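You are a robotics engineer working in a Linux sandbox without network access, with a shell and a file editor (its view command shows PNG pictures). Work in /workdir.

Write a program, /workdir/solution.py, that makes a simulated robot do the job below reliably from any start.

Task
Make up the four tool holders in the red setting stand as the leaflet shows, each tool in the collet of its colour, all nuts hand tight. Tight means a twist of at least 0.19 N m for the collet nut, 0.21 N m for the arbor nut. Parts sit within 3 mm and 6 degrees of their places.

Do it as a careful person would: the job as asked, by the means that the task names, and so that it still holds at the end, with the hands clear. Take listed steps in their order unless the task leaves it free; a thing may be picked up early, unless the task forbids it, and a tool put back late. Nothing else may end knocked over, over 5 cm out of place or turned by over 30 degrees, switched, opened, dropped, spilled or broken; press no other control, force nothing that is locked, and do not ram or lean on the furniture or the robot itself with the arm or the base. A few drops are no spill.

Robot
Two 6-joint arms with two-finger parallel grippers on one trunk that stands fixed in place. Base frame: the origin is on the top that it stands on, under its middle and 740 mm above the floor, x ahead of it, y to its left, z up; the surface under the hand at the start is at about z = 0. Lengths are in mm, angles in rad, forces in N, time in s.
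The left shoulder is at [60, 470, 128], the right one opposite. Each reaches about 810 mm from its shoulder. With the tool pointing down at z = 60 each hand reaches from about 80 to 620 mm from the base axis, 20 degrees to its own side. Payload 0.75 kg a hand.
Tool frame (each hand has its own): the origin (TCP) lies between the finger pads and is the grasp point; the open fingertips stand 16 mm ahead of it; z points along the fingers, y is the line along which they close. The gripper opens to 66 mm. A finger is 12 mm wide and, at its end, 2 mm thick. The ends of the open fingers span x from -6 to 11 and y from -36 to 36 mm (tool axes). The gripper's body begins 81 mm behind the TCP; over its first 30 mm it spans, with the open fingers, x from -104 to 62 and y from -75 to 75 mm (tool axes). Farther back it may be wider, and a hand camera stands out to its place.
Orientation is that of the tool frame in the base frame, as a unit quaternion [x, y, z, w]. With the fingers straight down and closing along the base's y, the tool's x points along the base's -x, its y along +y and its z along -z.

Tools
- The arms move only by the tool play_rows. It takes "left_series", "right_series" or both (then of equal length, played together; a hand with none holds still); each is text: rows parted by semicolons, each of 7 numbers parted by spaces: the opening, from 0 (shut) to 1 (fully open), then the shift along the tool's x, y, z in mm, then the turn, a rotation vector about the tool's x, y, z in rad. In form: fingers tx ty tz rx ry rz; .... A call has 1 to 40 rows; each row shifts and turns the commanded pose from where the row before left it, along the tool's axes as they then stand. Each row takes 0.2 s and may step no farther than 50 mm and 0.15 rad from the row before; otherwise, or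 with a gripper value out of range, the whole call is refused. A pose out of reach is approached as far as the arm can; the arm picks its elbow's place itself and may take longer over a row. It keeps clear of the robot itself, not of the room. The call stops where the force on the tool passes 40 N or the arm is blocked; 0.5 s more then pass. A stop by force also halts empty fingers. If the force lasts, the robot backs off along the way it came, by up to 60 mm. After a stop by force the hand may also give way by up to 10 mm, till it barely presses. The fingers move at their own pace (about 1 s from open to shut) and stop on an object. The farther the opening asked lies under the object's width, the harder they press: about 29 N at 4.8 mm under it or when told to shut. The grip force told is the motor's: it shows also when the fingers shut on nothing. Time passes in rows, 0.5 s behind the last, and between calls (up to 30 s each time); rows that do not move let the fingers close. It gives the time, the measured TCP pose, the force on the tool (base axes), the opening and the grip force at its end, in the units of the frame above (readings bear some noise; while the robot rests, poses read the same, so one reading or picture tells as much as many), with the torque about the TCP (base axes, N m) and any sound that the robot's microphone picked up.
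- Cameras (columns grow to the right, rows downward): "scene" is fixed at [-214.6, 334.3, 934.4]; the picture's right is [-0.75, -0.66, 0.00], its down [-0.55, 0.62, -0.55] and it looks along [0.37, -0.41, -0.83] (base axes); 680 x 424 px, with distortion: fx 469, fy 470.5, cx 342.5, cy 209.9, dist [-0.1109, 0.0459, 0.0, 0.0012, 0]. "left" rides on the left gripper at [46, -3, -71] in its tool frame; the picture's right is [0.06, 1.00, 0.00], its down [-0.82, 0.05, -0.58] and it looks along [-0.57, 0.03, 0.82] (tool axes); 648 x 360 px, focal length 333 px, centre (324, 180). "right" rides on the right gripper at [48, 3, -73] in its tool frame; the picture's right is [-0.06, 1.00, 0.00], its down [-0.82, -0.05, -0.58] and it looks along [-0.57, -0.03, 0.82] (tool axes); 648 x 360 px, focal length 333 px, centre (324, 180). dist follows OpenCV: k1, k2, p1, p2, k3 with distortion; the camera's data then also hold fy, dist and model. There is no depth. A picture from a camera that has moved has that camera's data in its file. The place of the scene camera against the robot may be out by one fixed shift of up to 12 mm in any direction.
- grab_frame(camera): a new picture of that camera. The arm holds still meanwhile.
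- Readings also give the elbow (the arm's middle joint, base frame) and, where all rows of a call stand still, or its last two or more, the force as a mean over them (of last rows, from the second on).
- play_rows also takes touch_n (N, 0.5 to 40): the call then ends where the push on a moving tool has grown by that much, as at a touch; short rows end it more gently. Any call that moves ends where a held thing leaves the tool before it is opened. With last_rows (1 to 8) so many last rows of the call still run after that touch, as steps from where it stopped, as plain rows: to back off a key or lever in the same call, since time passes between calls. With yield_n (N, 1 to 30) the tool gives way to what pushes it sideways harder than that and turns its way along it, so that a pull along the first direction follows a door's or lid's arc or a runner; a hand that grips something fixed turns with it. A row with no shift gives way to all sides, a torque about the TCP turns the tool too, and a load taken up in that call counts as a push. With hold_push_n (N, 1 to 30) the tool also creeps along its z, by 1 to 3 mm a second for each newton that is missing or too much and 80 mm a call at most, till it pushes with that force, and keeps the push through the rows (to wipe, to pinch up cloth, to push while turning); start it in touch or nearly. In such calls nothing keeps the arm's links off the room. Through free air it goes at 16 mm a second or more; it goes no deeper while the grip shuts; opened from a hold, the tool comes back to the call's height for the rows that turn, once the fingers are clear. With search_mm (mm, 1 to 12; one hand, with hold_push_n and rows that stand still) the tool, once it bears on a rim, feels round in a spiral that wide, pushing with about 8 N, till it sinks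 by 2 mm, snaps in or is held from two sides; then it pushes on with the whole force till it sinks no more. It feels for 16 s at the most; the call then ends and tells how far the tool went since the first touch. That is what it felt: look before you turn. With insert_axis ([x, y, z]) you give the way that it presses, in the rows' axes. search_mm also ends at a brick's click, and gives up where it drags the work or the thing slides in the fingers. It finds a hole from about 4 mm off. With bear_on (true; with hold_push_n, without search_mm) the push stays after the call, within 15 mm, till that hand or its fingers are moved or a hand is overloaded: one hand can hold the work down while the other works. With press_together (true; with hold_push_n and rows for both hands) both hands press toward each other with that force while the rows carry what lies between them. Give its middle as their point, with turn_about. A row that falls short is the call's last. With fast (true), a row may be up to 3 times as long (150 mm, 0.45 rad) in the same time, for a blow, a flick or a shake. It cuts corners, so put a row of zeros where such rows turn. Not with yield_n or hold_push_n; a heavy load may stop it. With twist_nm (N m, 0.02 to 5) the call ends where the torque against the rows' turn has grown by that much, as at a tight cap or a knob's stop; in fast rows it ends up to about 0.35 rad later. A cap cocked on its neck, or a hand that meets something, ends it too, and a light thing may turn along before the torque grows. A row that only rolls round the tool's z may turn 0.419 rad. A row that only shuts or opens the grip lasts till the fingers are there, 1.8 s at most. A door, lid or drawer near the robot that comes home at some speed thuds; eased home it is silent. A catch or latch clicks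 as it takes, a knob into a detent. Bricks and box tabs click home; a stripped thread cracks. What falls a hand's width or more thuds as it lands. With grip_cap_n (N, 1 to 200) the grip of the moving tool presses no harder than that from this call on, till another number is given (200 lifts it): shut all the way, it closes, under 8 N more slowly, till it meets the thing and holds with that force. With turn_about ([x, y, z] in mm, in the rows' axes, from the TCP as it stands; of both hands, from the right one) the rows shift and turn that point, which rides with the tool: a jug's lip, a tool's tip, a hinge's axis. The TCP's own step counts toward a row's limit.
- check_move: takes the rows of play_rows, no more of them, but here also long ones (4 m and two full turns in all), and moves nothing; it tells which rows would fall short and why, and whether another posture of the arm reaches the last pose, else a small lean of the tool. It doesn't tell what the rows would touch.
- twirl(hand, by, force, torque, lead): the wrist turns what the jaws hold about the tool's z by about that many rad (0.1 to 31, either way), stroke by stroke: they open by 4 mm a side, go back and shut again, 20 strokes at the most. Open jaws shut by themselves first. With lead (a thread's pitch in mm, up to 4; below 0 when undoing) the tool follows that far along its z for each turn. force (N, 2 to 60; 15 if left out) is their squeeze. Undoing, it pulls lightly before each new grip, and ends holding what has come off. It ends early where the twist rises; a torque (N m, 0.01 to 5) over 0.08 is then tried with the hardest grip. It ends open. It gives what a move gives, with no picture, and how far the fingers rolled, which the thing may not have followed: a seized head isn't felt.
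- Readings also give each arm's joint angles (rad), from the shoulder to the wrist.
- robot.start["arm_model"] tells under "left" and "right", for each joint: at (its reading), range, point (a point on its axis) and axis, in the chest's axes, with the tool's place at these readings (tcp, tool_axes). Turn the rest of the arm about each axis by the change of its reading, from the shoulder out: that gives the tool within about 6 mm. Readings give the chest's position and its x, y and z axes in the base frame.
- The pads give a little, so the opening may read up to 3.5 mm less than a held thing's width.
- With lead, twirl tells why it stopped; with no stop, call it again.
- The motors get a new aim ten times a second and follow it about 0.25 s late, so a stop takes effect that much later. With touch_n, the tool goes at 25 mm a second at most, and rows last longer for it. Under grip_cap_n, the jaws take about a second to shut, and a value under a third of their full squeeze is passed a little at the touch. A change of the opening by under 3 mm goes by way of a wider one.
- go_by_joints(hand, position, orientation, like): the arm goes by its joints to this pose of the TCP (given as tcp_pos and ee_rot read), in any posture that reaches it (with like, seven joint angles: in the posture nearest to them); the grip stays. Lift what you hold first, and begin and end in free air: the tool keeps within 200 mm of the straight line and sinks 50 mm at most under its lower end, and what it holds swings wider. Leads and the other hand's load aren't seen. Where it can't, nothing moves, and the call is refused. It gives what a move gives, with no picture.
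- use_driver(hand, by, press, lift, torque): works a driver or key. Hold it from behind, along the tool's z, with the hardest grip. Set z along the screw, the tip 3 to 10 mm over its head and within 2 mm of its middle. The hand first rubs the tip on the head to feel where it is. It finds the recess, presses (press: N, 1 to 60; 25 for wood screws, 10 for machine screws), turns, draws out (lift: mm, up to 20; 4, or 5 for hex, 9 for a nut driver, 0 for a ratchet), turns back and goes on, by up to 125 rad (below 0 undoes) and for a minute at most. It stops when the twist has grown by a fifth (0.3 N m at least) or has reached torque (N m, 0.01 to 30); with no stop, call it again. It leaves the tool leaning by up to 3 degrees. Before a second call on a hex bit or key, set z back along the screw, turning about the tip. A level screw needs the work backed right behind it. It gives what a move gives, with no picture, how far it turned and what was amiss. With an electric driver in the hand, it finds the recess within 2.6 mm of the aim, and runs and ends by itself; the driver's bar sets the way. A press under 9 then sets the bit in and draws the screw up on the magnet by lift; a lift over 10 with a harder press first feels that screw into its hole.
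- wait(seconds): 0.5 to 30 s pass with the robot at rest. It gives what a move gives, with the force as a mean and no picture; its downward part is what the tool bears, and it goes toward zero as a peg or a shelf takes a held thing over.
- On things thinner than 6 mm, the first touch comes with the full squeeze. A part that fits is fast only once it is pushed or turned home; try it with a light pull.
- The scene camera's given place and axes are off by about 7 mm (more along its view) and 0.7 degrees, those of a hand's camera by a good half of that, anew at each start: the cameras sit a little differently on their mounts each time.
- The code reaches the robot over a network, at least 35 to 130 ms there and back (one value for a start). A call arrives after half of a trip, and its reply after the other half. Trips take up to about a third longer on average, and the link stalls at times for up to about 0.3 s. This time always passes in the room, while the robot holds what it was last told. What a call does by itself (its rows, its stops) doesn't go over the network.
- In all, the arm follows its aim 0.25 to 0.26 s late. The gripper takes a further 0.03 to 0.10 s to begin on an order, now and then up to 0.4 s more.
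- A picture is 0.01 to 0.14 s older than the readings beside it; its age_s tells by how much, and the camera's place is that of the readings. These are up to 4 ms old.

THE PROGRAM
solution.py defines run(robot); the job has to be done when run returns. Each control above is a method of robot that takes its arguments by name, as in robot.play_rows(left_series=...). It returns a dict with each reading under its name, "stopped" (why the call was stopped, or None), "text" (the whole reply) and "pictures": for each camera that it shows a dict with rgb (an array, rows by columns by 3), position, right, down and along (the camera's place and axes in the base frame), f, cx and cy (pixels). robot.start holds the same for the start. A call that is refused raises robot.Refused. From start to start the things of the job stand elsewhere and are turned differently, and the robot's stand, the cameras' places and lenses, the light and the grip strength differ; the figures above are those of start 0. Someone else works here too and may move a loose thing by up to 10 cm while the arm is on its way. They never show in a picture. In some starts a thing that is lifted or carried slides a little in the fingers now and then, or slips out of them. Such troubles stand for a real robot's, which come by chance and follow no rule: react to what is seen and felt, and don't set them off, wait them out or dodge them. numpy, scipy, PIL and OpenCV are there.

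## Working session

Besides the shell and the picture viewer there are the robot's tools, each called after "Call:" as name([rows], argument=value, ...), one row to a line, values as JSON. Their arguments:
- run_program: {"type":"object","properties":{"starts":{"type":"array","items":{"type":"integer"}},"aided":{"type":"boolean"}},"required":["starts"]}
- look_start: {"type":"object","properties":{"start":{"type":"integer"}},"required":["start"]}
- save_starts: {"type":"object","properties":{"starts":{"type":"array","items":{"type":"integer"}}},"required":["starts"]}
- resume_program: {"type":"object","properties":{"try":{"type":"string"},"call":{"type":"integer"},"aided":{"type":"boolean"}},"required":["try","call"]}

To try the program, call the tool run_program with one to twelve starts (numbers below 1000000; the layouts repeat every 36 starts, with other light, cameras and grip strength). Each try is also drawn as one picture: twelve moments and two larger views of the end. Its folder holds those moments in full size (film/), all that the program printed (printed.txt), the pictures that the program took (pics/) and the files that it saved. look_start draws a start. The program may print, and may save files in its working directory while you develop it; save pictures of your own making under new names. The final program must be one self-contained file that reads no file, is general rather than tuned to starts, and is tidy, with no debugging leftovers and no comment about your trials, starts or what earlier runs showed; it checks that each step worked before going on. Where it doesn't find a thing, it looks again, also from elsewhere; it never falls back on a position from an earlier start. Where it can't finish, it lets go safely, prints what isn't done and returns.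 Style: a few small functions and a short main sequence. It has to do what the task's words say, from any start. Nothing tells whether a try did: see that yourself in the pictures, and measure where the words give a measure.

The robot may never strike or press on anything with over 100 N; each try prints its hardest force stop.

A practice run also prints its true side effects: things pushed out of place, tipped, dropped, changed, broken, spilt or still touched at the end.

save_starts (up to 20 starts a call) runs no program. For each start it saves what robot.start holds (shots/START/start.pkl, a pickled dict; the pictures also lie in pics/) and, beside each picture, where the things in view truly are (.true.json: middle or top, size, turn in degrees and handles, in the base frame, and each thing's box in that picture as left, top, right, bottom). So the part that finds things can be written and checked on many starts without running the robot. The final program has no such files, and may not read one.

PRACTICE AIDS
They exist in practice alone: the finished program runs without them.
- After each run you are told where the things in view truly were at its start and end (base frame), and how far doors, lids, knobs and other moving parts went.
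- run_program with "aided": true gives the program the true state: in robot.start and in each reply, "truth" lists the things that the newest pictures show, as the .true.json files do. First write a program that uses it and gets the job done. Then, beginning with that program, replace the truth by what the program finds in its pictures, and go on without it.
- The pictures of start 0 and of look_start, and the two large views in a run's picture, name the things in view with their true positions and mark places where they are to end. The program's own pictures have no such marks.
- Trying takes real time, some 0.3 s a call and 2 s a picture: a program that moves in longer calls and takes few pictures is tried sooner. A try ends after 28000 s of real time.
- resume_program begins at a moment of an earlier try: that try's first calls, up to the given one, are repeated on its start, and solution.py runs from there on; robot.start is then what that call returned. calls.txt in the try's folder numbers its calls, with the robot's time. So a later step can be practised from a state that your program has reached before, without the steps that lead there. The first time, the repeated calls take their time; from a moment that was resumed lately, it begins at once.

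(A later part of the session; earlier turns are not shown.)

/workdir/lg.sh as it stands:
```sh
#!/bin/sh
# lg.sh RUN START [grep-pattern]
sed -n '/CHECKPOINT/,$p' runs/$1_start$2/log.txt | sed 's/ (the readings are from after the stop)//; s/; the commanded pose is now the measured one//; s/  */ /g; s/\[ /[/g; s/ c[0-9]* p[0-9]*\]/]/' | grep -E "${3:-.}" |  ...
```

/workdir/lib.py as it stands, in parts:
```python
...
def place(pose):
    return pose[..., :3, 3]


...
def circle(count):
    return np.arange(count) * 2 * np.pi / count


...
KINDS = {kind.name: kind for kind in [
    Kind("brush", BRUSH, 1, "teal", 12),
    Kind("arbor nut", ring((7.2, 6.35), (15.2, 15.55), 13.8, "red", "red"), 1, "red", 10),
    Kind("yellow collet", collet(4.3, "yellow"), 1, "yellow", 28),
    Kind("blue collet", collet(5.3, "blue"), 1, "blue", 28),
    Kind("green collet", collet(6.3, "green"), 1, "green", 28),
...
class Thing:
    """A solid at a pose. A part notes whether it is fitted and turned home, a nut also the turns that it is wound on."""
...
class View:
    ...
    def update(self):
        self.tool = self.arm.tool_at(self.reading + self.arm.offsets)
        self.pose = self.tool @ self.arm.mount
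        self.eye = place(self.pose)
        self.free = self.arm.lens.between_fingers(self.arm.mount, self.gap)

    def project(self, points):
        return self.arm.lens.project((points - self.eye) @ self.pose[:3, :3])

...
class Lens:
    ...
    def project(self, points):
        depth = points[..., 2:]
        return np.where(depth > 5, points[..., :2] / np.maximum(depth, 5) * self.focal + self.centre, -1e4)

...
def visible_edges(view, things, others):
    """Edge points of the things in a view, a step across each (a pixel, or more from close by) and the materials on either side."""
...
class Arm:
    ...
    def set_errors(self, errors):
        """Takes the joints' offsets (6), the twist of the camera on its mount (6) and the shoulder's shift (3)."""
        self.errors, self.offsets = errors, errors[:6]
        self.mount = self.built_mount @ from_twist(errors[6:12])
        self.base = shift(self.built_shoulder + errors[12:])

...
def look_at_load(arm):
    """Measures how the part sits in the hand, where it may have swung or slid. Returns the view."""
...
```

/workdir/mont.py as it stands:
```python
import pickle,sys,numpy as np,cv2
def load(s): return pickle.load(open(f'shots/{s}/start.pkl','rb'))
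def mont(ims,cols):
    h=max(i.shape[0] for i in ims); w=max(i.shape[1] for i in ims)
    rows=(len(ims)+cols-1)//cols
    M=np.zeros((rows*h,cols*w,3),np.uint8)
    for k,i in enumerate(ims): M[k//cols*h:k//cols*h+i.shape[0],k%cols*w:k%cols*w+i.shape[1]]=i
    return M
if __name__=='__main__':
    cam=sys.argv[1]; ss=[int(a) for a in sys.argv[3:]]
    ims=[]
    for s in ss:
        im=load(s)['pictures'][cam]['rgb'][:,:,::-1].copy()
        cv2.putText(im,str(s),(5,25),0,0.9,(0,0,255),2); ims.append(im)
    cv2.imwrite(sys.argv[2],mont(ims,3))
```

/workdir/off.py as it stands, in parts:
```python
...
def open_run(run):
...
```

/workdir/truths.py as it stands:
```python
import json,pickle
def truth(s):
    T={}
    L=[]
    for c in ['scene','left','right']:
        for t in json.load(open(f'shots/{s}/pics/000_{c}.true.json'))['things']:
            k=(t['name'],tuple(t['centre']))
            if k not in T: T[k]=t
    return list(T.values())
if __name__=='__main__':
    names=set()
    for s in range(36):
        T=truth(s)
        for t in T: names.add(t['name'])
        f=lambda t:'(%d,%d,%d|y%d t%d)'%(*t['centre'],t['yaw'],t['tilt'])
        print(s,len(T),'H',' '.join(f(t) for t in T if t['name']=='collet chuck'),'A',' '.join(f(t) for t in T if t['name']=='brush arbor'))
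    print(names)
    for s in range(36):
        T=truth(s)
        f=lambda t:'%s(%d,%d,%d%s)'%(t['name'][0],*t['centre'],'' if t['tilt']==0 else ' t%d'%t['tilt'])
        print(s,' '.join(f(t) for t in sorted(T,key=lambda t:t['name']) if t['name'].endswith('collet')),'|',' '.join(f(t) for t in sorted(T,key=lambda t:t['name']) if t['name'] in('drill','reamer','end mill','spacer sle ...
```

```bash
cd /workdir && cat t45.py; cat t47.py; for s in 13 14 15 17 9; do ./lg.sh 023 $s "load |believed|TRUE|gripped" 200 | grep -A2 -E "load (yellow|blue|green|washer|spacer|brush|arbor nut|collet nut)" | grep -v "^--" | paste - - - | sed 's/\[ *[0-9.]*\] //g' | awk '{$1=$1};1' | cut -c1-210 | head -14; done
```

```text
import re,glob,sys
for d in sorted(glob.glob('runs/02[0-9]_start*')):
    L=open(d+'/log.txt').read().split('\n'); 
    for i,l in enumerate(L):
        m=re.search(r'gripped (drill|reamer|end mill) (\w+) h (\S+) tilt (\S+) gap (\S+)',l)
        if m:
            out=[]
            for j in range(i+1,min(i+14,len(L))):
                k=re.search(r'load .* pic (\d+) share (\S+) gap \S+ \[\s*(\S+)\s+(\S+)\s+(\S+)\s+(\S+)\s+(\S+)\s+([^\s\]]+)',L[j])
                if k:
                    t=re.search(r'tilt (\S+)',L[j+2]); b=re.search(r'tilt (\S+)',L[j+1])
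                    out.append('p%s s%s swing %s dx %s dz %s bel %s true %s'%(k[1],k[2],k[4],k[6],k[8],b and b[1],t and t[1]))
                if 'gripped' in L[j] or len(out)==2: break
            print(d[5:],m[1][:5],m[2][0],'t'+m[4],' | '.join(out))
from off import *
import sys
M=pickle.load(open('runs/023_start13/mov.pkl','rb'))
k=[i for i,m in enumerate(M) if m[7] and m[7][0]=='blue collet']
for i in k[1:12]:
    side,q0,path,cmd,q1,bias,free,held=M[i]
    print(side[0],'goal',path[-1],'miss',((q1-path[-1])*1e3).round(),'lag',((cmd-q1)*1e3).round(),'bias',(bias*1e3).round(),(place(link_poses(q1)[1])-place(link_poses(path[-1])[1])).round(1))
import collections
C=collections.Counter(); big=[]
for f in glob.glob('runs/023_start*/log.txt'):
    for l in open(f):
        m=re.search(r'settle (\d+) \[(.*)\]',l)
        if m:
            C[int(m[1])]+=1; v=np.array(m[2].split(),float)
            if int(m[1])==8: big.append(v)
print(sorted(C.items())); print(np.array(big))
load yellow collet pic 81 share 0.72 gap 23.4 [-0.06 -0.21 -0.01 0.33 -0.49 0.03] believed [410.07 18.49 71.52] tilt 0.1 TRUE yellow collet [414.0, 16.0, 72.0] yaw -2.0 tilt 0 [55.0, 89.0]
load yellow collet pic 82 share 0.66 gap 23.4 [-0.02 0.14 0. -0. 0.01 -0.14] believed [290.89 157.5 163.76] tilt 0.6 TRUE yellow collet [297.0, 157.0, 164.0] yaw 58.0 tilt 1 [147.0, 181.0]
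load blue collet pic 86 share 0.61 gap 23.6 [-0.11 -1.02 0.01 -0.91 0.07 2.1 ] believed [183.55 -290.32 72.68] tilt 1.4 TRUE blue collet [180.0, -290.0, 72.0] yaw 59.0 tilt 1 [55.0, 90.0]
load blue collet pic 87 share 0.73 gap 23.6 [-0.09 0.19 0.02 0.1 -0. 0.09] believed [291.56 72.23 163.41] tilt 4.9 TRUE blue collet [295.0, 70.0, 163.0] yaw 83.0 tilt 4 [145.0, 181.0]
load blue collet pic 88 share 0.72 gap 23.6 [-0.04 0.04 0.01 -0.05 -0.02 0.06] believed [292.26 73.29 164.67] tilt 5.2 TRUE blue collet [296.0, 71.0, 164.0] yaw 83.0 tilt 4 [146.0, 183.0]
load green collet pic 92 share 0.49 gap 24.3 [-0.01 -0.73 0. 0.67 0.18 0.74] believed [105.19 -174.35 72.31] tilt 0.9 TRUE green collet [105.0, -173.0, 72.0] yaw 145.0 tilt 0 [55.0, 89.0]
load green collet pic 93 share 0.51 gap 24.3 [-0. 0.08 0. 0.06 0.02 0.07] believed [294.04 -12.89 164.84] tilt 0.6 TRUE green collet [296.0, -14.0, 165.0] yaw 123.0 tilt 1 [147.0, 182.0]
load collet nut pic 115 share 0.59 gap 40.8 [-0.03 0. -0. -0.48 -0.01 1.35] believed [335.47 -220.46 88.5 ] tilt 0.4 TRUE collet nut [333.0, -223.0, 90.0] yaw -90.0 tilt 0 [79.0, 101.0]
load collet nut pic 116 share 0.60 gap 40.8 [-0.02 -0.04 -0. -0.07 -0.07 0.19] believed [171.32 0.61 56.3 ] tilt 0.4 TRUE collet nut [175.0, 1.0, 56.0] yaw -15.0 tilt 1 [45.0, 68.0]
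load collet nut pic 119 share 0.54 gap 42.1 [-0.02 0.14 -0.03 -0.19 -0.38 1.33] believed [169.45 -3.09 64.88] tilt 0.5 TRUE collet nut [174.0, -2.0, 67.0] yaw -15.0 tilt 0 [56.0, 78.0]
load collet nut pic 120 share 0.58 gap 42.1 [-0.07 0.02 -0.01 0.12 -0.12 -0.36] believed [290.2 157.13 234.52] tilt 0.3 TRUE collet nut [295.0, 157.0, 235.0] yaw -172.0 tilt 1 [223.0, 246.0]
load collet nut pic 124 share 0.57 gap 41.6 [0.07 -0.06 0. -0.47 0.01 0.79] believed [338.58 -290.18 89.83] tilt 0.3 TRUE collet nut [336.0, -292.0, 92.0] yaw -89.0 tilt 1 [80.0, 103.0]
load collet nut pic 125 share 0.57 gap 41.6 [0.03 -0. 0. -0.09 -0.03 0.28] believed [168.09 1.79 55.18] tilt 0.4 TRUE collet nut [172.0, 2.0, 56.0] yaw -22.0 tilt 1 [44.0, 67.0]
load collet nut pic 128 share 0.56 gap 42.0 [-0.08 0.1 -0.02 -1.2 -0.42 1.36] believed [169.69 -1.91 63.88] tilt 0.3 TRUE collet nut [173.0, -1.0, 66.0] yaw -22.0 tilt 0 [54.0, 77.0]
load yellow collet pic 82 share 0.46 gap 24.4 [0.02 -2.17 0.02 -0.2 -0.03 1.25] believed [419.39 31.45 65.84] tilt 82.3 TRUE yellow collet [417.0, 30.0, 64.0] yaw -40.0 tilt 82 [49.0, 80.0]
load yellow collet pic 83 share 0.69 gap 24.4 [-0. 6.46 0. -1.05 0.02 1.47] believed [198. -1.01 57.67] tilt 6.0 TRUE yellow collet [193.0, -1.0, 59.0] yaw 40.0 tilt 1 [42.0, 76.0]
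load yellow collet pic 84 share 0.69 gap 24.4 [0.01 -0.64 0. -0.28 -0.01 0.5 ] believed [200.19 -0.58 59.01] tilt 0.4 TRUE yellow collet [195.0, 0.0, 62.0] yaw 39.0 tilt 6 [43.0, 80.0]
load yellow collet pic 87 share 0.57 gap 24.2 [0.02 -3.09 0. -0.47 0.18 2.34] believed [196.56 -4.64 70.55] tilt 3.3 TRUE yellow collet [193.0, -3.0, 71.0] yaw 39.0 tilt 1 [54.0, 89.0]
load yellow collet pic 88 share 0.62 gap 24.2 [0.09 2.42 0. 0.58 0.04 -0.82] believed [297.25 257.71 170.19] tilt 2.4 TRUE yellow collet [295.0, 257.0, 169.0] yaw 129.0 tilt 3 [151.0, 187.0]
load blue collet pic 92 share 0.73 gap 22.3 [-0.03 0.11 -0.04 -0.6 -0.06 -0.4 ] believed [626.66 -164.81 74.69] tilt 0.3 TRUE blue collet [621.0, -168.0, 74.0] yaw 48.0 tilt 0 [56.0, 91.0]
load blue collet pic 93 share 0.67 gap 22.0 [-0.05 0.24 -0.07 -0.52 -0.23 -0.75] believed [295.63 171.61 163.42] tilt 0.3 TRUE blue collet [294.0, 172.0, 163.0] yaw 22.0 tilt 2 [146.0, 181.0]
load green collet pic 97 share 0.62 gap 23.3 [0.26 -1.06 -0.13 -0.64 -0.19 2.38] believed [151.89 -159.28 70.42] tilt 1.2 TRUE green collet [146.0, -158.0, 72.0] yaw 78.0 tilt 0 [55.0, 89.0]
load green collet pic 98 share 0.63 gap 23.3 [0.07 0.18 -0.03 0.39 0.04 -0.05] believed [299.06 88.98 160.57] tilt 1.1 TRUE green collet [296.0, 88.0, 161.0] yaw 146.0 tilt 2 [143.0, 178.0]
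load collet nut pic 141 share 0.58 gap 41.8 [0.05 -0.12 -0.01 -1.5 -0.16 2.05] believed [292.03 -243.14 88.25] tilt 0.2 TRUE collet nut [286.0, -243.0, 90.0] yaw -85.0 tilt 0 [79.0, 101.0]
load collet nut pic 142 share 0.65 gap 41.8 [-0.07 -0.04 -0. -0.07 -0.03 0.21] believed [168.25 -1.52 51.64] tilt 0.5 TRUE collet nut [164.0, -2.0, 52.0] yaw -47.0 tilt 1 [41.0, 64.0]
load collet nut pic 145 share 0.58 gap 40.9 [-0.02 0.05 0. -0.12 0.09 0.79] believed [170.16 -1.27 63.58] tilt 0.6 TRUE collet nut [166.0, 1.0, 64.0] yaw -47.0 tilt 1 [53.0, 76.0]
load collet nut pic 146 share 0.54 gap 40.9 [-0. -0.06 0. 0.15 0.03 -0.29] believed [297.96 260.8 241.58] tilt 0.4 TRUE collet nut [296.0, 260.0, 241.0] yaw 134.0 tilt 1 [230.0, 252.0]
load collet nut pic 150 share 0.60 gap 41.7 [-0.03 0.06 -0. -0.26 -0.1 1.01] believed [300.27 -315.8 90.42] tilt 0.3 TRUE collet nut [293.0, -316.0, 92.0] yaw -85.0 tilt 0 [81.0, 103.0]
load yellow collet pic 87 share 0.46 gap 24.0 [0.17 -0.41 0. 0.27 0.01 -0.33] believed [410.91 -318.4 70.86] tilt 0.6 TRUE yellow collet [402.0, -321.0, 71.0] yaw 40.0 tilt 0 [54.0, 88.0]
load yellow collet pic 88 share 0.35 gap 24.0 [0.09 -0.08 0. 0.2 0.04 -0.4 ] believed [299.84 -39.27 171.02] tilt 0.2 TRUE yellow collet [293.0, -41.0, 169.0] yaw 56.0 tilt 1 [152.0, 187.0]
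load blue collet pic 92 share 0.60 gap 23.6 [0.16 -0.66 0. -0.55 -0.11 0.09] believed [400.46 -240.21 73.79] tilt 0.8 TRUE blue collet [392.0, -243.0, 73.0] yaw -19.0 tilt 0 [56.0, 90.0]
load blue collet pic 93 share 0.55 gap 23.6 [-0.1 0.22 -0. 0.02 0.01 0.03] believed [300.56 -125.21 170.51] tilt 0.4 TRUE blue collet [293.0, -128.0, 169.0] yaw 5.0 tilt 1 [152.0, 186.0]
load green collet pic 97 share 0.41 gap 24.0 [0.13 -0.86 0. 0.25 0.11 1.26] believed [187.64 -612.77 72.19] tilt 0.7 TRUE green collet [175.0, -614.0, 72.0] yaw 11.0 tilt 0 [55.0, 89.0]
load green collet pic 98 share 0.49 gap 24.0 [0.17 0.39 0. 0.09 -0.04 -0.07] believed [304.13 -210.41 168.88] tilt 0.6 TRUE green collet [296.0, -212.0, 168.0] yaw 71.0 tilt 1 [151.0, 185.0]
load collet nut pic 117 share 0.49 gap 41.9 [0. 0.01 0. 0.69 -0.08 0.97] believed [375.24 -554.02 92.96] tilt 0.1 TRUE collet nut [363.0, -556.0, 94.0] yaw 96.0 tilt 0 [83.0, 105.0]
load collet nut pic 118 share 0.54 gap 41.9 [0.04 -0. 0. -0.1 -0.02 0.13] believed [303.12 -41.57 238.78] tilt 0.4 TRUE collet nut [297.0, -44.0, 239.0] yaw -54.0 tilt 1 [228.0, 250.0]
load collet nut pic 122 share 0.58 gap 41.9 [-0.04 -0.09 -0. 0.01 -0.04 0.8 ] believed [342.16 -421.21 89.12] tilt 0.2 TRUE collet nut [331.0, -424.0, 90.0] yaw -89.0 tilt 0 [79.0, 101.0]
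load collet nut pic 123 share 0.54 gap 41.9 [-0.05 -0.09 -0. -0.36 -0.06 0.67] believed [303.24 -124.97 239.27] tilt 0.4 TRUE collet nut [297.0, -127.0, 241.0] yaw 91.0 tilt 0 [229.0, 252.0]
load collet nut pic 127 share 0.52 gap 42.0 [0. -0.02 -0. -0.54 -0.09 1.56] believed [343.17 -493.03 91.99] tilt 0.6 TRUE collet nut [332.0, -495.0, 92.0] yaw -90.0 tilt 0 [81.0, 103.0]
load collet nut pic 128 share 0.47 gap 42.0 [0. 0.15 -0. -0.32 -0.02 0.7 ] believed [301.74 -210.29 222.88] tilt 0.2 TRUE collet nut [295.0, -213.0, 224.0] yaw 98.0 tilt 0 [213.0, 235.0]
load spacer pic 132 share 0.48 gap 28.5 [-0. 0.14 -0. -0.46 -0.1 1.02] believed [259.19 -392.57 87.64] tilt 0.5 TRUE spacer sleeve [249.0, -394.0, 89.0] yaw -90.0 tilt 0 [81.0, 97.0]
load spacer pic 133 share 0.44 gap 28.5 [-0.01 0.01 0. -0.19 0.01 0.32] believed [303.79 -295.74 185.79] tilt 0.3 TRUE spacer sleeve [294.0, -298.0, 186.0] yaw 30.0 tilt 1 [177.0, 194.0]
load yellow collet pic 66 share 0.53 gap 24.0 [-0.14 -0.88 0.04 -0. 0.59 1.21] believed [346.13 -610.85 74.71] tilt 1.4 TRUE yellow collet [335.0, -612.0, 74.0] yaw 176.0 tilt 0 [57.0, 91.0]
load yellow collet pic 67 share 0.57 gap 24.0 [0.05 -0.2 -0.01 0.12 0.07 -0.03] believed [292.47 58.45 165.1 ] tilt 0.3 TRUE yellow collet [292.0, 58.0, 165.0] yaw -85.0 tilt 2 [148.0, 183.0]
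load blue collet pic 79 share 0.71 gap 24.2 [-0.02 -0.96 0. -0.27 0.5 -0.19] believed [191.84 -587.06 70.32] tilt 1.4 TRUE blue collet [181.0, -587.0, 71.0] yaw 140.0 tilt 1 [54.0, 89.0]
load blue collet pic 80 share 0.58 gap 24.2 [0.03 -0.11 0.01 0.09 0.05 -0.13] believed [295.77 -28.48 163.86] tilt 0.7 TRUE blue collet [295.0, -29.0, 164.0] yaw -144.0 tilt 2 [146.0, 182.0]
load green collet pic 84 share 0.57 gap 24.1 [-0.06 -0.93 0.02 0.74 0.66 0.34] believed [416.62 -117.2 75.08] tilt 1.0 TRUE green collet [413.0, -120.0, 74.0] yaw 171.0 tilt 0 [57.0, 91.0]
load green collet pic 85 share 0.56 gap 24.1 [0.26 -0.07 0.01 0.15 0.04 -0.17] believed [295.39 -112.02 167.32] tilt 0.8 TRUE green collet [293.0, -113.0, 167.0] yaw 179.0 tilt 2 [150.0, 185.0]
load collet nut pic 104 share 0.64 gap 42.2 [-0.12 -0.25 0.04 -0.77 0.64 1.17] believed [310.12 -340.67 90.87] tilt 0.4 TRUE collet nut [303.0, -342.0, 91.0] yaw -91.0 tilt 0 [80.0, 102.0]
load collet nut pic 105 share 0.69 gap 42.1 [0.07 0.02 -0. 1.43 -0.03 0.57] believed [168.35 -2.27 53.04] tilt 0.3 TRUE collet nut [166.0, -3.0, 55.0] yaw -40.0 tilt 1 [43.0, 66.0]
load collet nut pic 108 share 0.60 gap 42.0 [-0.06 -0.08 -0.02 0.13 -0.46 1.3 ] believed [168.1 -1.75 63.16] tilt 0.1 TRUE collet nut [166.0, 1.0, 64.0] yaw -39.0 tilt 0 [53.0, 76.0]
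load collet nut pic 109 share 0.58 gap 42.0 [-0.07 -0.08 -0. 0.19 -0.08 -0.59] believed [300.77 58.38 236.68] tilt 0.2 TRUE collet nut [299.0, 58.0, 237.0] yaw 112.0 tilt 1 [225.0, 248.0]
load collet nut pic 113 share 0.59 gap 41.8 [0.03 0.02 0.01 -0.31 0.54 1.72] believed [351.12 -405.31 89.63] tilt 0.6 TRUE collet nut [343.0, -407.0, 89.0] yaw -14.0 tilt 0 [78.0, 100.0]
load collet nut pic 114 share 0.61 gap 41.8 [0.08 0.06 0. -0.26 0.06 0.4 ] believed [295.79 -26.86 238.01] tilt 5.4 TRUE collet nut [295.0, -27.0, 238.0] yaw 175.0 tilt 5 [225.0, 252.0]
load collet nut pic 118 share 0.56 gap 41.6 [0.03 -0.04 0.01 -0.99 0.41 0.82] believed [313.36 -486.28 91.21] tilt 0.2 TRUE collet nut [304.0, -487.0, 91.0] yaw -91.0 tilt 0 [80.0, 102.0]
load collet nut pic 119 share 0.57 gap 41.5 [0.04 -0.07 -0. -0.12 0.04 0.15] believed [298.97 -110.58 221.74] tilt 0.6 TRUE collet nut [298.0, -111.0, 222.0] yaw 105.0 tilt 2 [211.0, 234.0]
load yellow collet pic 149 share 0.67 gap 23.1 [-0.51 -0.09 -0.05 -0.39 0.36 0.06] believed [420.2 52.54 75.95] tilt 1.5 TRUE yellow collet [424.0, 52.0, 76.0] yaw 172.0 tilt 1 [58.0, 93.0]
load yellow collet pic 150 share 0.61 gap 23.1 [-0.17 0.44 -0. 0.09 -0.01 -0.05] believed [289.4 257.91 165.99] tilt 0.7 TRUE yellow collet [295.0, 258.0, 165.0] yaw 180.0 tilt 1 [148.0, 182.0]
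load blue collet pic 154 share 0.69 gap 21.1 [-0.02 0.83 -0.02 -0.04 -0.02 -1.13] believed [490.77 -178.95 75.14] tilt 0.9 TRUE blue collet [495.0, -179.0, 74.0] yaw -154.0 tilt 0 [57.0, 91.0]
load blue collet pic 155 share 0.58 gap 21.1 [-0.01 4.19 -0.01 0.01 -0.04 1.03] believed [291.46 174.18 175.39] tilt 4.7 TRUE blue collet [297.0, 174.0, 174.0] yaw 124.0 tilt 0 [157.0, 191.0]
load blue collet pic 156 share 0.62 gap 21.0 [0.01 -1.54 0.01 -0.24 -0.05 -0.03] believed [290.01 174.48 169.59] tilt 0.9 TRUE blue collet [295.0, 174.0, 170.0] yaw 124.0 tilt 4 [152.0, 188.0]
load green collet pic 160 share 0.45 gap 23.9 [-0.15 -0.01 -0.02 -0.1 0.27 -0.41] believed [373.49 153.78 74.1 ] tilt 0.6 TRUE green collet [379.0, 153.0, 74.0] yaw 16.0 tilt 1 [57.0, 91.0]
load green collet pic 161 share 0.63 gap 23.9 [-0.03 -0.06 -0.01 0.05 0.01 0.01] believed [288.67 87.22 164.77] tilt 0.5 TRUE green collet [293.0, 87.0, 164.0] yaw -81.0 tilt 1 [146.0, 181.0]
```

```bash
cd /workdir && python t45.py | cut -c1-200; cat t41.py
```

```text
021_start0 reame r t24 p82 s0.81 swing -2.38 dx 1.55 dz 0.13 bel 2.2 true 1 | p83 s0.79 swing 0.13 dx 0.07 dz -0.08 bel 0.2 true 2
021_start1 drill r t24 p88 s0.73 swing -2.02 dx 0.62 dz 0.24 bel 1.5 true 1 | p89 s0.75 swing 0.3 dx -0.03 dz 0.1 bel 0.4 true 1
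021_start1 reame r t0 p95 s0.77 swing -1.7 dx 0.58 dz 0.96 bel 1.9 true 1 | p96 s0.78 swing 0.19 dx -0.01 dz 0.05 bel 0.2 true 1
021_start1 end m r t0 p100 s0.78 swing -1.02 dx -0.09 dz 0.58 bel 0.5 true 0 | p101 s0.69 swing -0.1 dx 0.23 dz 0.12 bel 0.4 true 1
021_start11 drill r t24 p92 s0.70 swing -4.57 dx -0.05 dz -0.78 bel 5.9 true 0 | p93 s0.50 swing 1.48 dx -0.15 dz -0.44 bel 1.5 true 6
021_start11 reame r t0 p97 s0.63 swing -2.48 dx 1.17 dz 0.53 bel 1.5 true 2 | p98 s0.65 swing 0.23 dx 0.35 dz -0.23 bel 0.3 true 1
021_start11 end m r t0 p102 s0.57 swing 0.16 dx -1.11 dz -0.18 bel 4.2 true 4 | p103 s0.53 swing 0.1 dx -0.13 dz 0.09 bel 0.6 true 1
022_start3 reame r t-48 p65 s0.47 swing 0.29 dx 0.29 dz 0.27 bel 1.0 true 0 | p66 s0.48 swing -0.03 dx 0.02 dz -0.2 bel 0.1 true 1
023_start13 drill r t-48 p97 s0.66 swing 2.81 dx -0.37 dz 0.08 bel 3.8 true 0 | p98 s0.69 swing -8.11 dx -0.26 dz -0.19 bel 8.5 true 4
023_start13 reame r t24 p104 s0.74 swing -1.64 dx -0.47 dz 0.26 bel 1.4 true 0 | p105 s0.79 swing 1.42 dx -0.48 dz -0.21 bel 1.4 true 2
023_start13 end m r t0 p109 s0.69 swing -1.28 dx 0.61 dz 0.74 bel 1.5 true 0 | p110 s0.63 swing 0.15 dx 0.14 dz -0.18 bel 0.3 true 1
023_start14 drill r t90 p102 s0.63 swing 8.08 dx -1.55 dz -0.16 bel 8.1 true 1
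023_start14 drill l t90 p109 s0.68 swing 7.06 dx 0.68 dz 0.34 bel 94.1 true 90
023_start14 drill l t90 p115 s0.62 swing 7.71 dx 0.12 dz 0.39 bel 97.6 true 90
023_start14 drill l t90 p121 s0.66 swing 2.21 dx 1.62 dz 1.11 bel 91.8 true 90 | p122 s0.70 swing 0.1 dx 0.08 dz 0.32 bel 0.1 true 2
023_start14 drill l t0 p126 s0.77 swing -0.67 dx -1.63 dz -1.48 bel 0.7 true 0 | p127 s0.78 swing -0.23 dx 0.32 dz -0.43 bel 0.5 true 0
023_start14 reame r t-48 p131 s0.66 swing 0.27 dx -0.18 dz 0.09 bel 0.6 true 0 | p132 s0.63 swing 0.14 dx -0.15 dz 0. bel 0.3 true 1
023_start14 end m r t-36 p136 s0.62 swing -3.86 dx -0.39 dz -0.37 bel 3.4 true 1 | p137 s0.73 swing 2.09 dx -0.06 dz 0.03 bel 1.8 true 3
023_start15 drill r t0 p102 s0.53 swing -1.84 dx -0.18 dz 0.27 bel 1.3 true 1 | p103 s0.76 swing -0.17 dx 0.33 dz 0.56 bel 1.1 true 1
023_start15 reame r t0 p107 s0.62 swing -0.78 dx -0. dz 0.57 bel 0.8 true 1 | p108 s0.74 swing 0.23 dx -0.16 dz 0.33 bel 0.7 true 1
023_start15 end m r t0 p112 s0.58 swing -1.42 dx 0.33 dz 0.84 bel 1.2 true 1 | p113 s0.62 swing -0.31 dx 0.16 dz -0.21 bel 0.4 true 0
023_start17 drill r t24 p89 s0.73 swing -0.15 dx -1.44 dz -0.57 bel 2.1 true 2 | p90 s0.75 swing 1.58 dx -0.24 dz -0.47 bel 1.8 true 2
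023_start17 reame r t0 p94 s0.69 swing -0. dx -0.71 dz -0.72 bel 1.1 true 0 | p95 s0.72 swing 0.06 dx -0.04 dz 0.64 bel 0.5 true 1
023_start17 end m r t0 p99 s0.73 swing 0.02 dx 0.05 dz 0.97 bel 1.6 true 0 | p100 s0.73 swing 0.37 dx -0.38 dz 0.48 bel 1.3 true 2
023_start9 drill r t24 p165 s0.71 swing -4.65 dx 0.59 dz -0.31 bel 4.7 true 1 | p166 s0.69 swing 0.48 dx -0.12 dz 0.1 bel 0.5 true 4
from off import *
import lib,sys
lib.dbg=print; lib.trn=lambda t:None
run=sys.argv[1]; cell,views=open_run(run); ims=[]
for n in map(int,sys.argv[2:]):
    v=views[n]; a=v.arm; a.set_errors(v.info['errors']); v.update(); name,ih=v.info['held']
    a.held=Thing(name,KINDS[name].solid,None); a.in_hand=ih; a.reading=v.reading; a.holds=lambda:True; a.look=lambda:v; a.gap=v.gap
    t=time.time()
    try: look_at_load(a)
    except Trouble as e: print(e)
    T=min([t for t in v.info['truth'] if name.split()[-1] in t['name']],key=lambda t:length(t['centre']-a.load.centre)); print('  true',T['centre'],T['tilt'],'%.1fs'%(time.time()-t))
    ims.append(draw(v,[a.load]))
ims+=[0*ims[0]]*(len(ims)%2)
cv2.imwrite('tmp/a.png',np.vstack([np.hstack(ims[i:i+2]) for i in range(0,len(ims),2)]))
```

```bash
cd /workdir && cat > t56.py <<'E'
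from off import *
import lib,sys
lib.dbg=lambda *a:None; lib.trn=lambda t:None
ims=[]
for spec in sys.argv[1:]:
    run,n=spec.split(':'); n=int(n); cell,views=open_run(run)
    v=views[n]; a=v.arm; a.set_errors(v.info['errors']); v.update(); name,ih=v.info['held']
    a.held=Thing(name,KINDS[name].solid,None); a.in_hand=ih; a.reading=v.reading; a.holds=lambda:True; a.look=lambda:v; a.gap=v.gap
    t0=a.load; look_at_load(a); t1=a.load
    k=4; c=v.project(place(t0.pose)+35*t0.axis); c=np.clip(c,[0,60],[648,300]); M=np.array([[k,0,200-k*c[0]],[0,k,420-k*c[1]]]); im=cv2.warpAffine(v.rgb[...,::-1].copy(),M,(400,840),flags=cv2.INTER_CUBIC)
    for t,col in((t0,(0,0,255)),(t1,(0,255,0))):
        for u in v.project(visible_edges(v,[t],[])[0]): cv2.circle(im,tuple(map(int,M@np.r_[u,1])),1,col,-1)
    ims.append(im)
cv2.imwrite('tmp/a.png',np.hstack(ims))
E
python t56.py 023_start9:165 023_start14:102 021_start11:92 023_start13:97 023_start14:136
```

```text
(no output)
```

View /workdir/tmp/a.png

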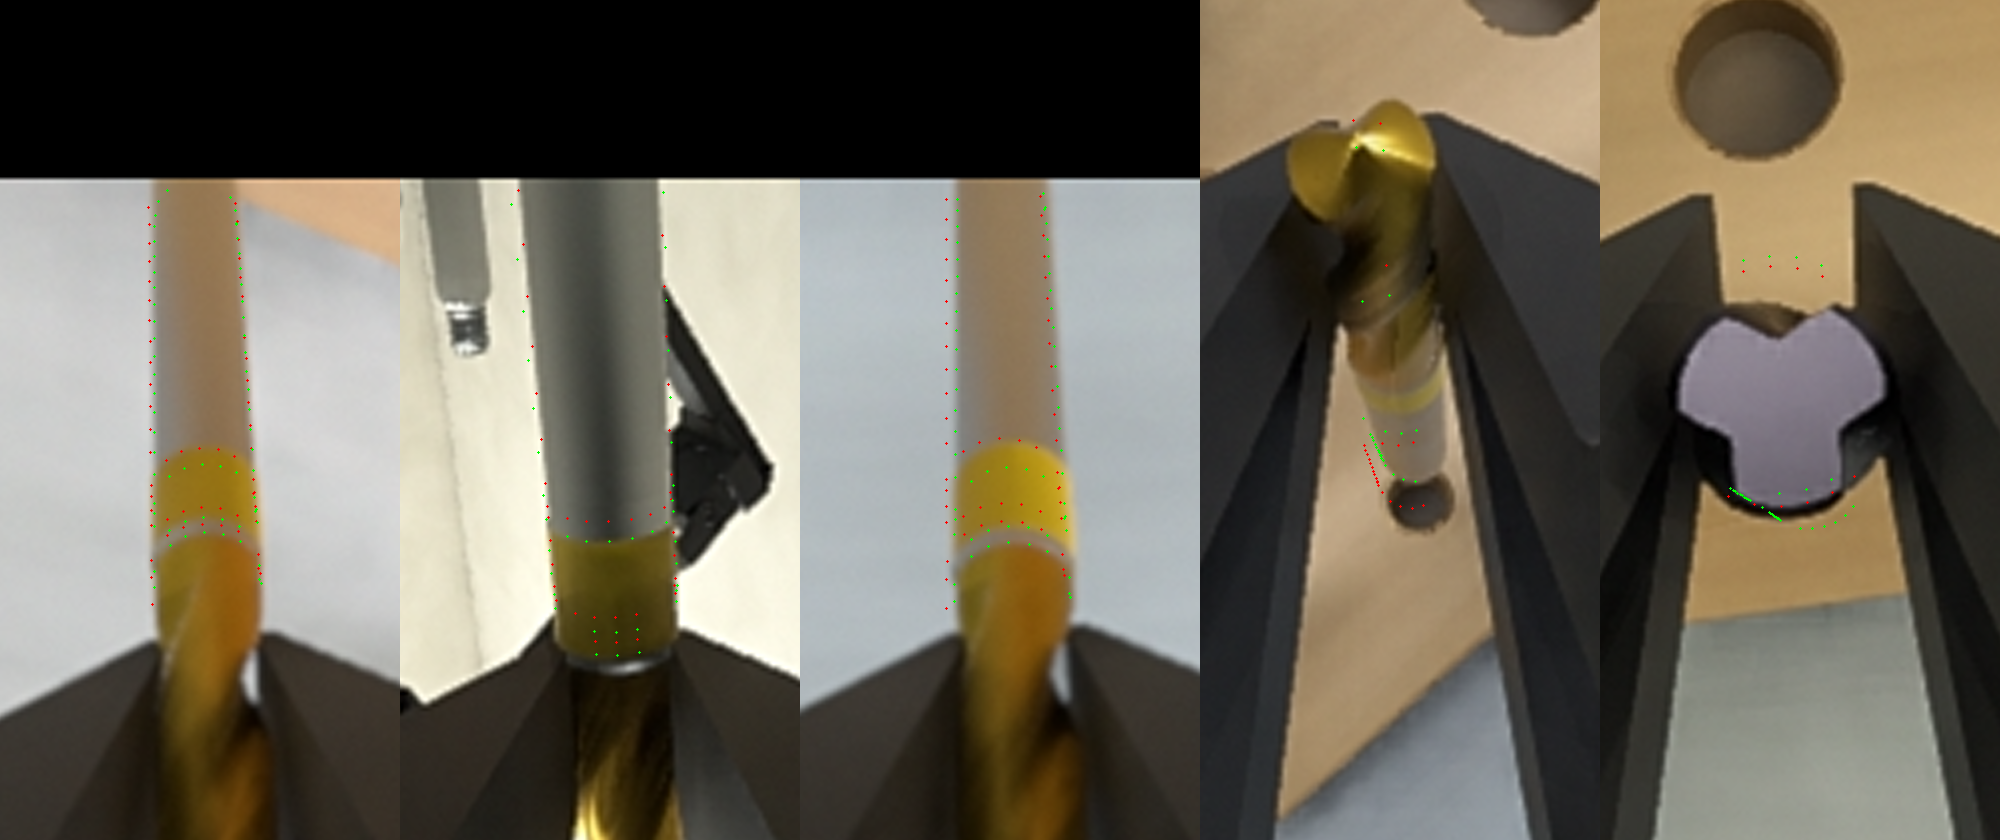

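```bash
cd /workdir && python t56.py 023_start15:102 023_start15:107 023_start15:112 023_start17:94 023_start17:99
```

```text
(no output)
```

View /workdir/tmp/a.png

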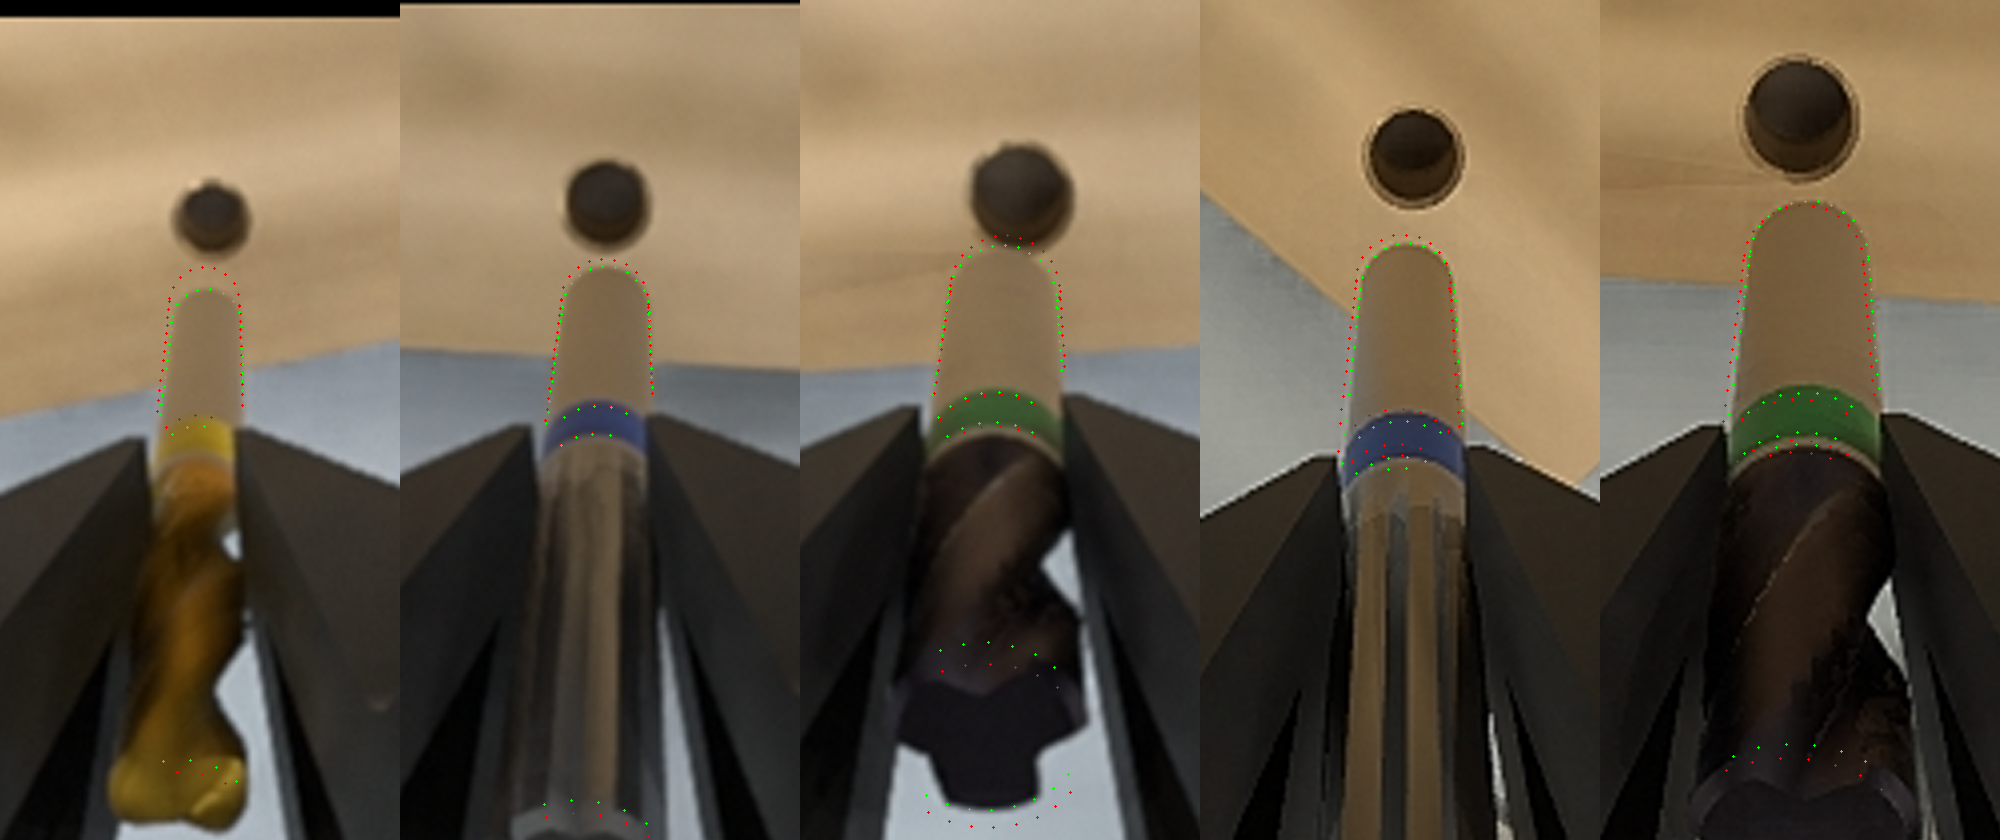

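```bash
cd /workdir && cat t43.py; ./lg.sh 023 17 "CHECK|TROUBLE|PLAN blue|gripped blue" 330; for s in 9 13 14 15 16; do ./lg.sh 023 $s "CHECK" 250 | head -5; done
```

```text
from off import *
import sys
R=[]
for f in glob.glob('runs/02[0-9]_start*/mov.pkl'):
    for side,q0,path,cmd,q1,bias,free,held in pickle.load(open(f,'rb')):
        refused=np.abs(q1-q0).max()<1e-9 and np.abs(path[-1]-q0).max()>0.03
        q=path[-1]; fo,to=link_poses(q); P=carried(to,np.vstack([HAND_POINTS,finger_points(50)]))
        up=spin(Z,q[0])@spin(Y,q[1]); seg=carried(up,np.linspace(0,1,16)[:,None]*[0,0,300.]); base=np.linspace(-128,0,8)[:,None]*UP
        R.append((refused,length(P[:,None]-seg).min(),length(P[:,None]-base).min(),f[5:16],q))
for r in R:
    if r[0]: print('REF %.0f %.0f'%r[1:3],r[3],r[4])
ok=[r for r in R if not r[0]]; print(len(ok))
for r in sorted(ok,key=lambda r:min(r[1:3]))[:12]: print('ok %.0f %.0f'%r[1:3],r[3],r[4])
[158.4] CHECKPOINT survey call 141
[542.5] PLAN blue collet cost 0.6 take 0.6 from [189.45 -585.14 16.72] to [298.31 -27. 125. ] [0. 0. 1.]
[546.3] CHECK right hand would fall short: row 4 (row 4: the arm would meet the robot's body; short by 7.0 mm and 0.0 rad; no clear posture reaches the last pose from here; it does with the tool turned by [-0.175, 0.192, 0.017] rad about the base axes)
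[546.3] TROUBLE the right hand was stopped
[552.6] PLAN blue collet cost 0.6 take 0.6 from [189.89 -585.14 17. ] to [298.31 -27. 125. ] [0. 0. 1.]
[556.9] CHECK right hand would fall short: row 4 (row 4: the arm would meet the robot's body; short by 5.0 mm and 0.0 rad; no clear posture reaches the last pose from here; it does with the tool turned by [0.0, 0.262, 0.017] rad about the base axes)
[556.9] TROUBLE the right hand was stopped
[564.9] PLAN blue collet cost 0.7 take 0.7 from [190.43 -586.75 17.14] to [298.31 -27. 125. ] [0. 0. 1.]
[569.1] CHECK right hand would fall short: row 3, 4 (row 3: the arm would meet the robot's body; short by 4.0 mm and 0.0 rad; no clear posture reaches the last pose from here; it does with the tool turned by [0.262, 0.035, 0.0] rad about the base axes)
[569.1] TROUBLE the right hand was stopped
[575.8] PLAN blue collet cost 0.8 take 0.8 from [190.41 -586.26 16.85] to [298.31 -27. 125. ] [0. 0. 1.]
[589.7] CHECK right hand would fall short: row 4 (row 4: the arm would meet the robot's body; short by 7.0 mm and 0.0 rad; no clear posture reaches the last pose from here; it does with the tool turned by [0.0, 0.262, 0.017] rad about the base axes)
[589.7] TROUBLE the right hand was stopped
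[596.4] PLAN blue collet cost 1.4 take 0.9 from [189.04 -586.43 16.62] to [298.31 -27. 125. ] [0. 0. 1.]
[606.4] gripped blue collet right h 31 tilt -12 gap 24.2
[151.3] CHECKPOINT survey call 145
[141.0] CHECKPOINT survey call 141
[143.8] CHECKPOINT survey call 136
[167.1] CHECKPOINT survey call 152
[144.3] CHECKPOINT survey call 136
```

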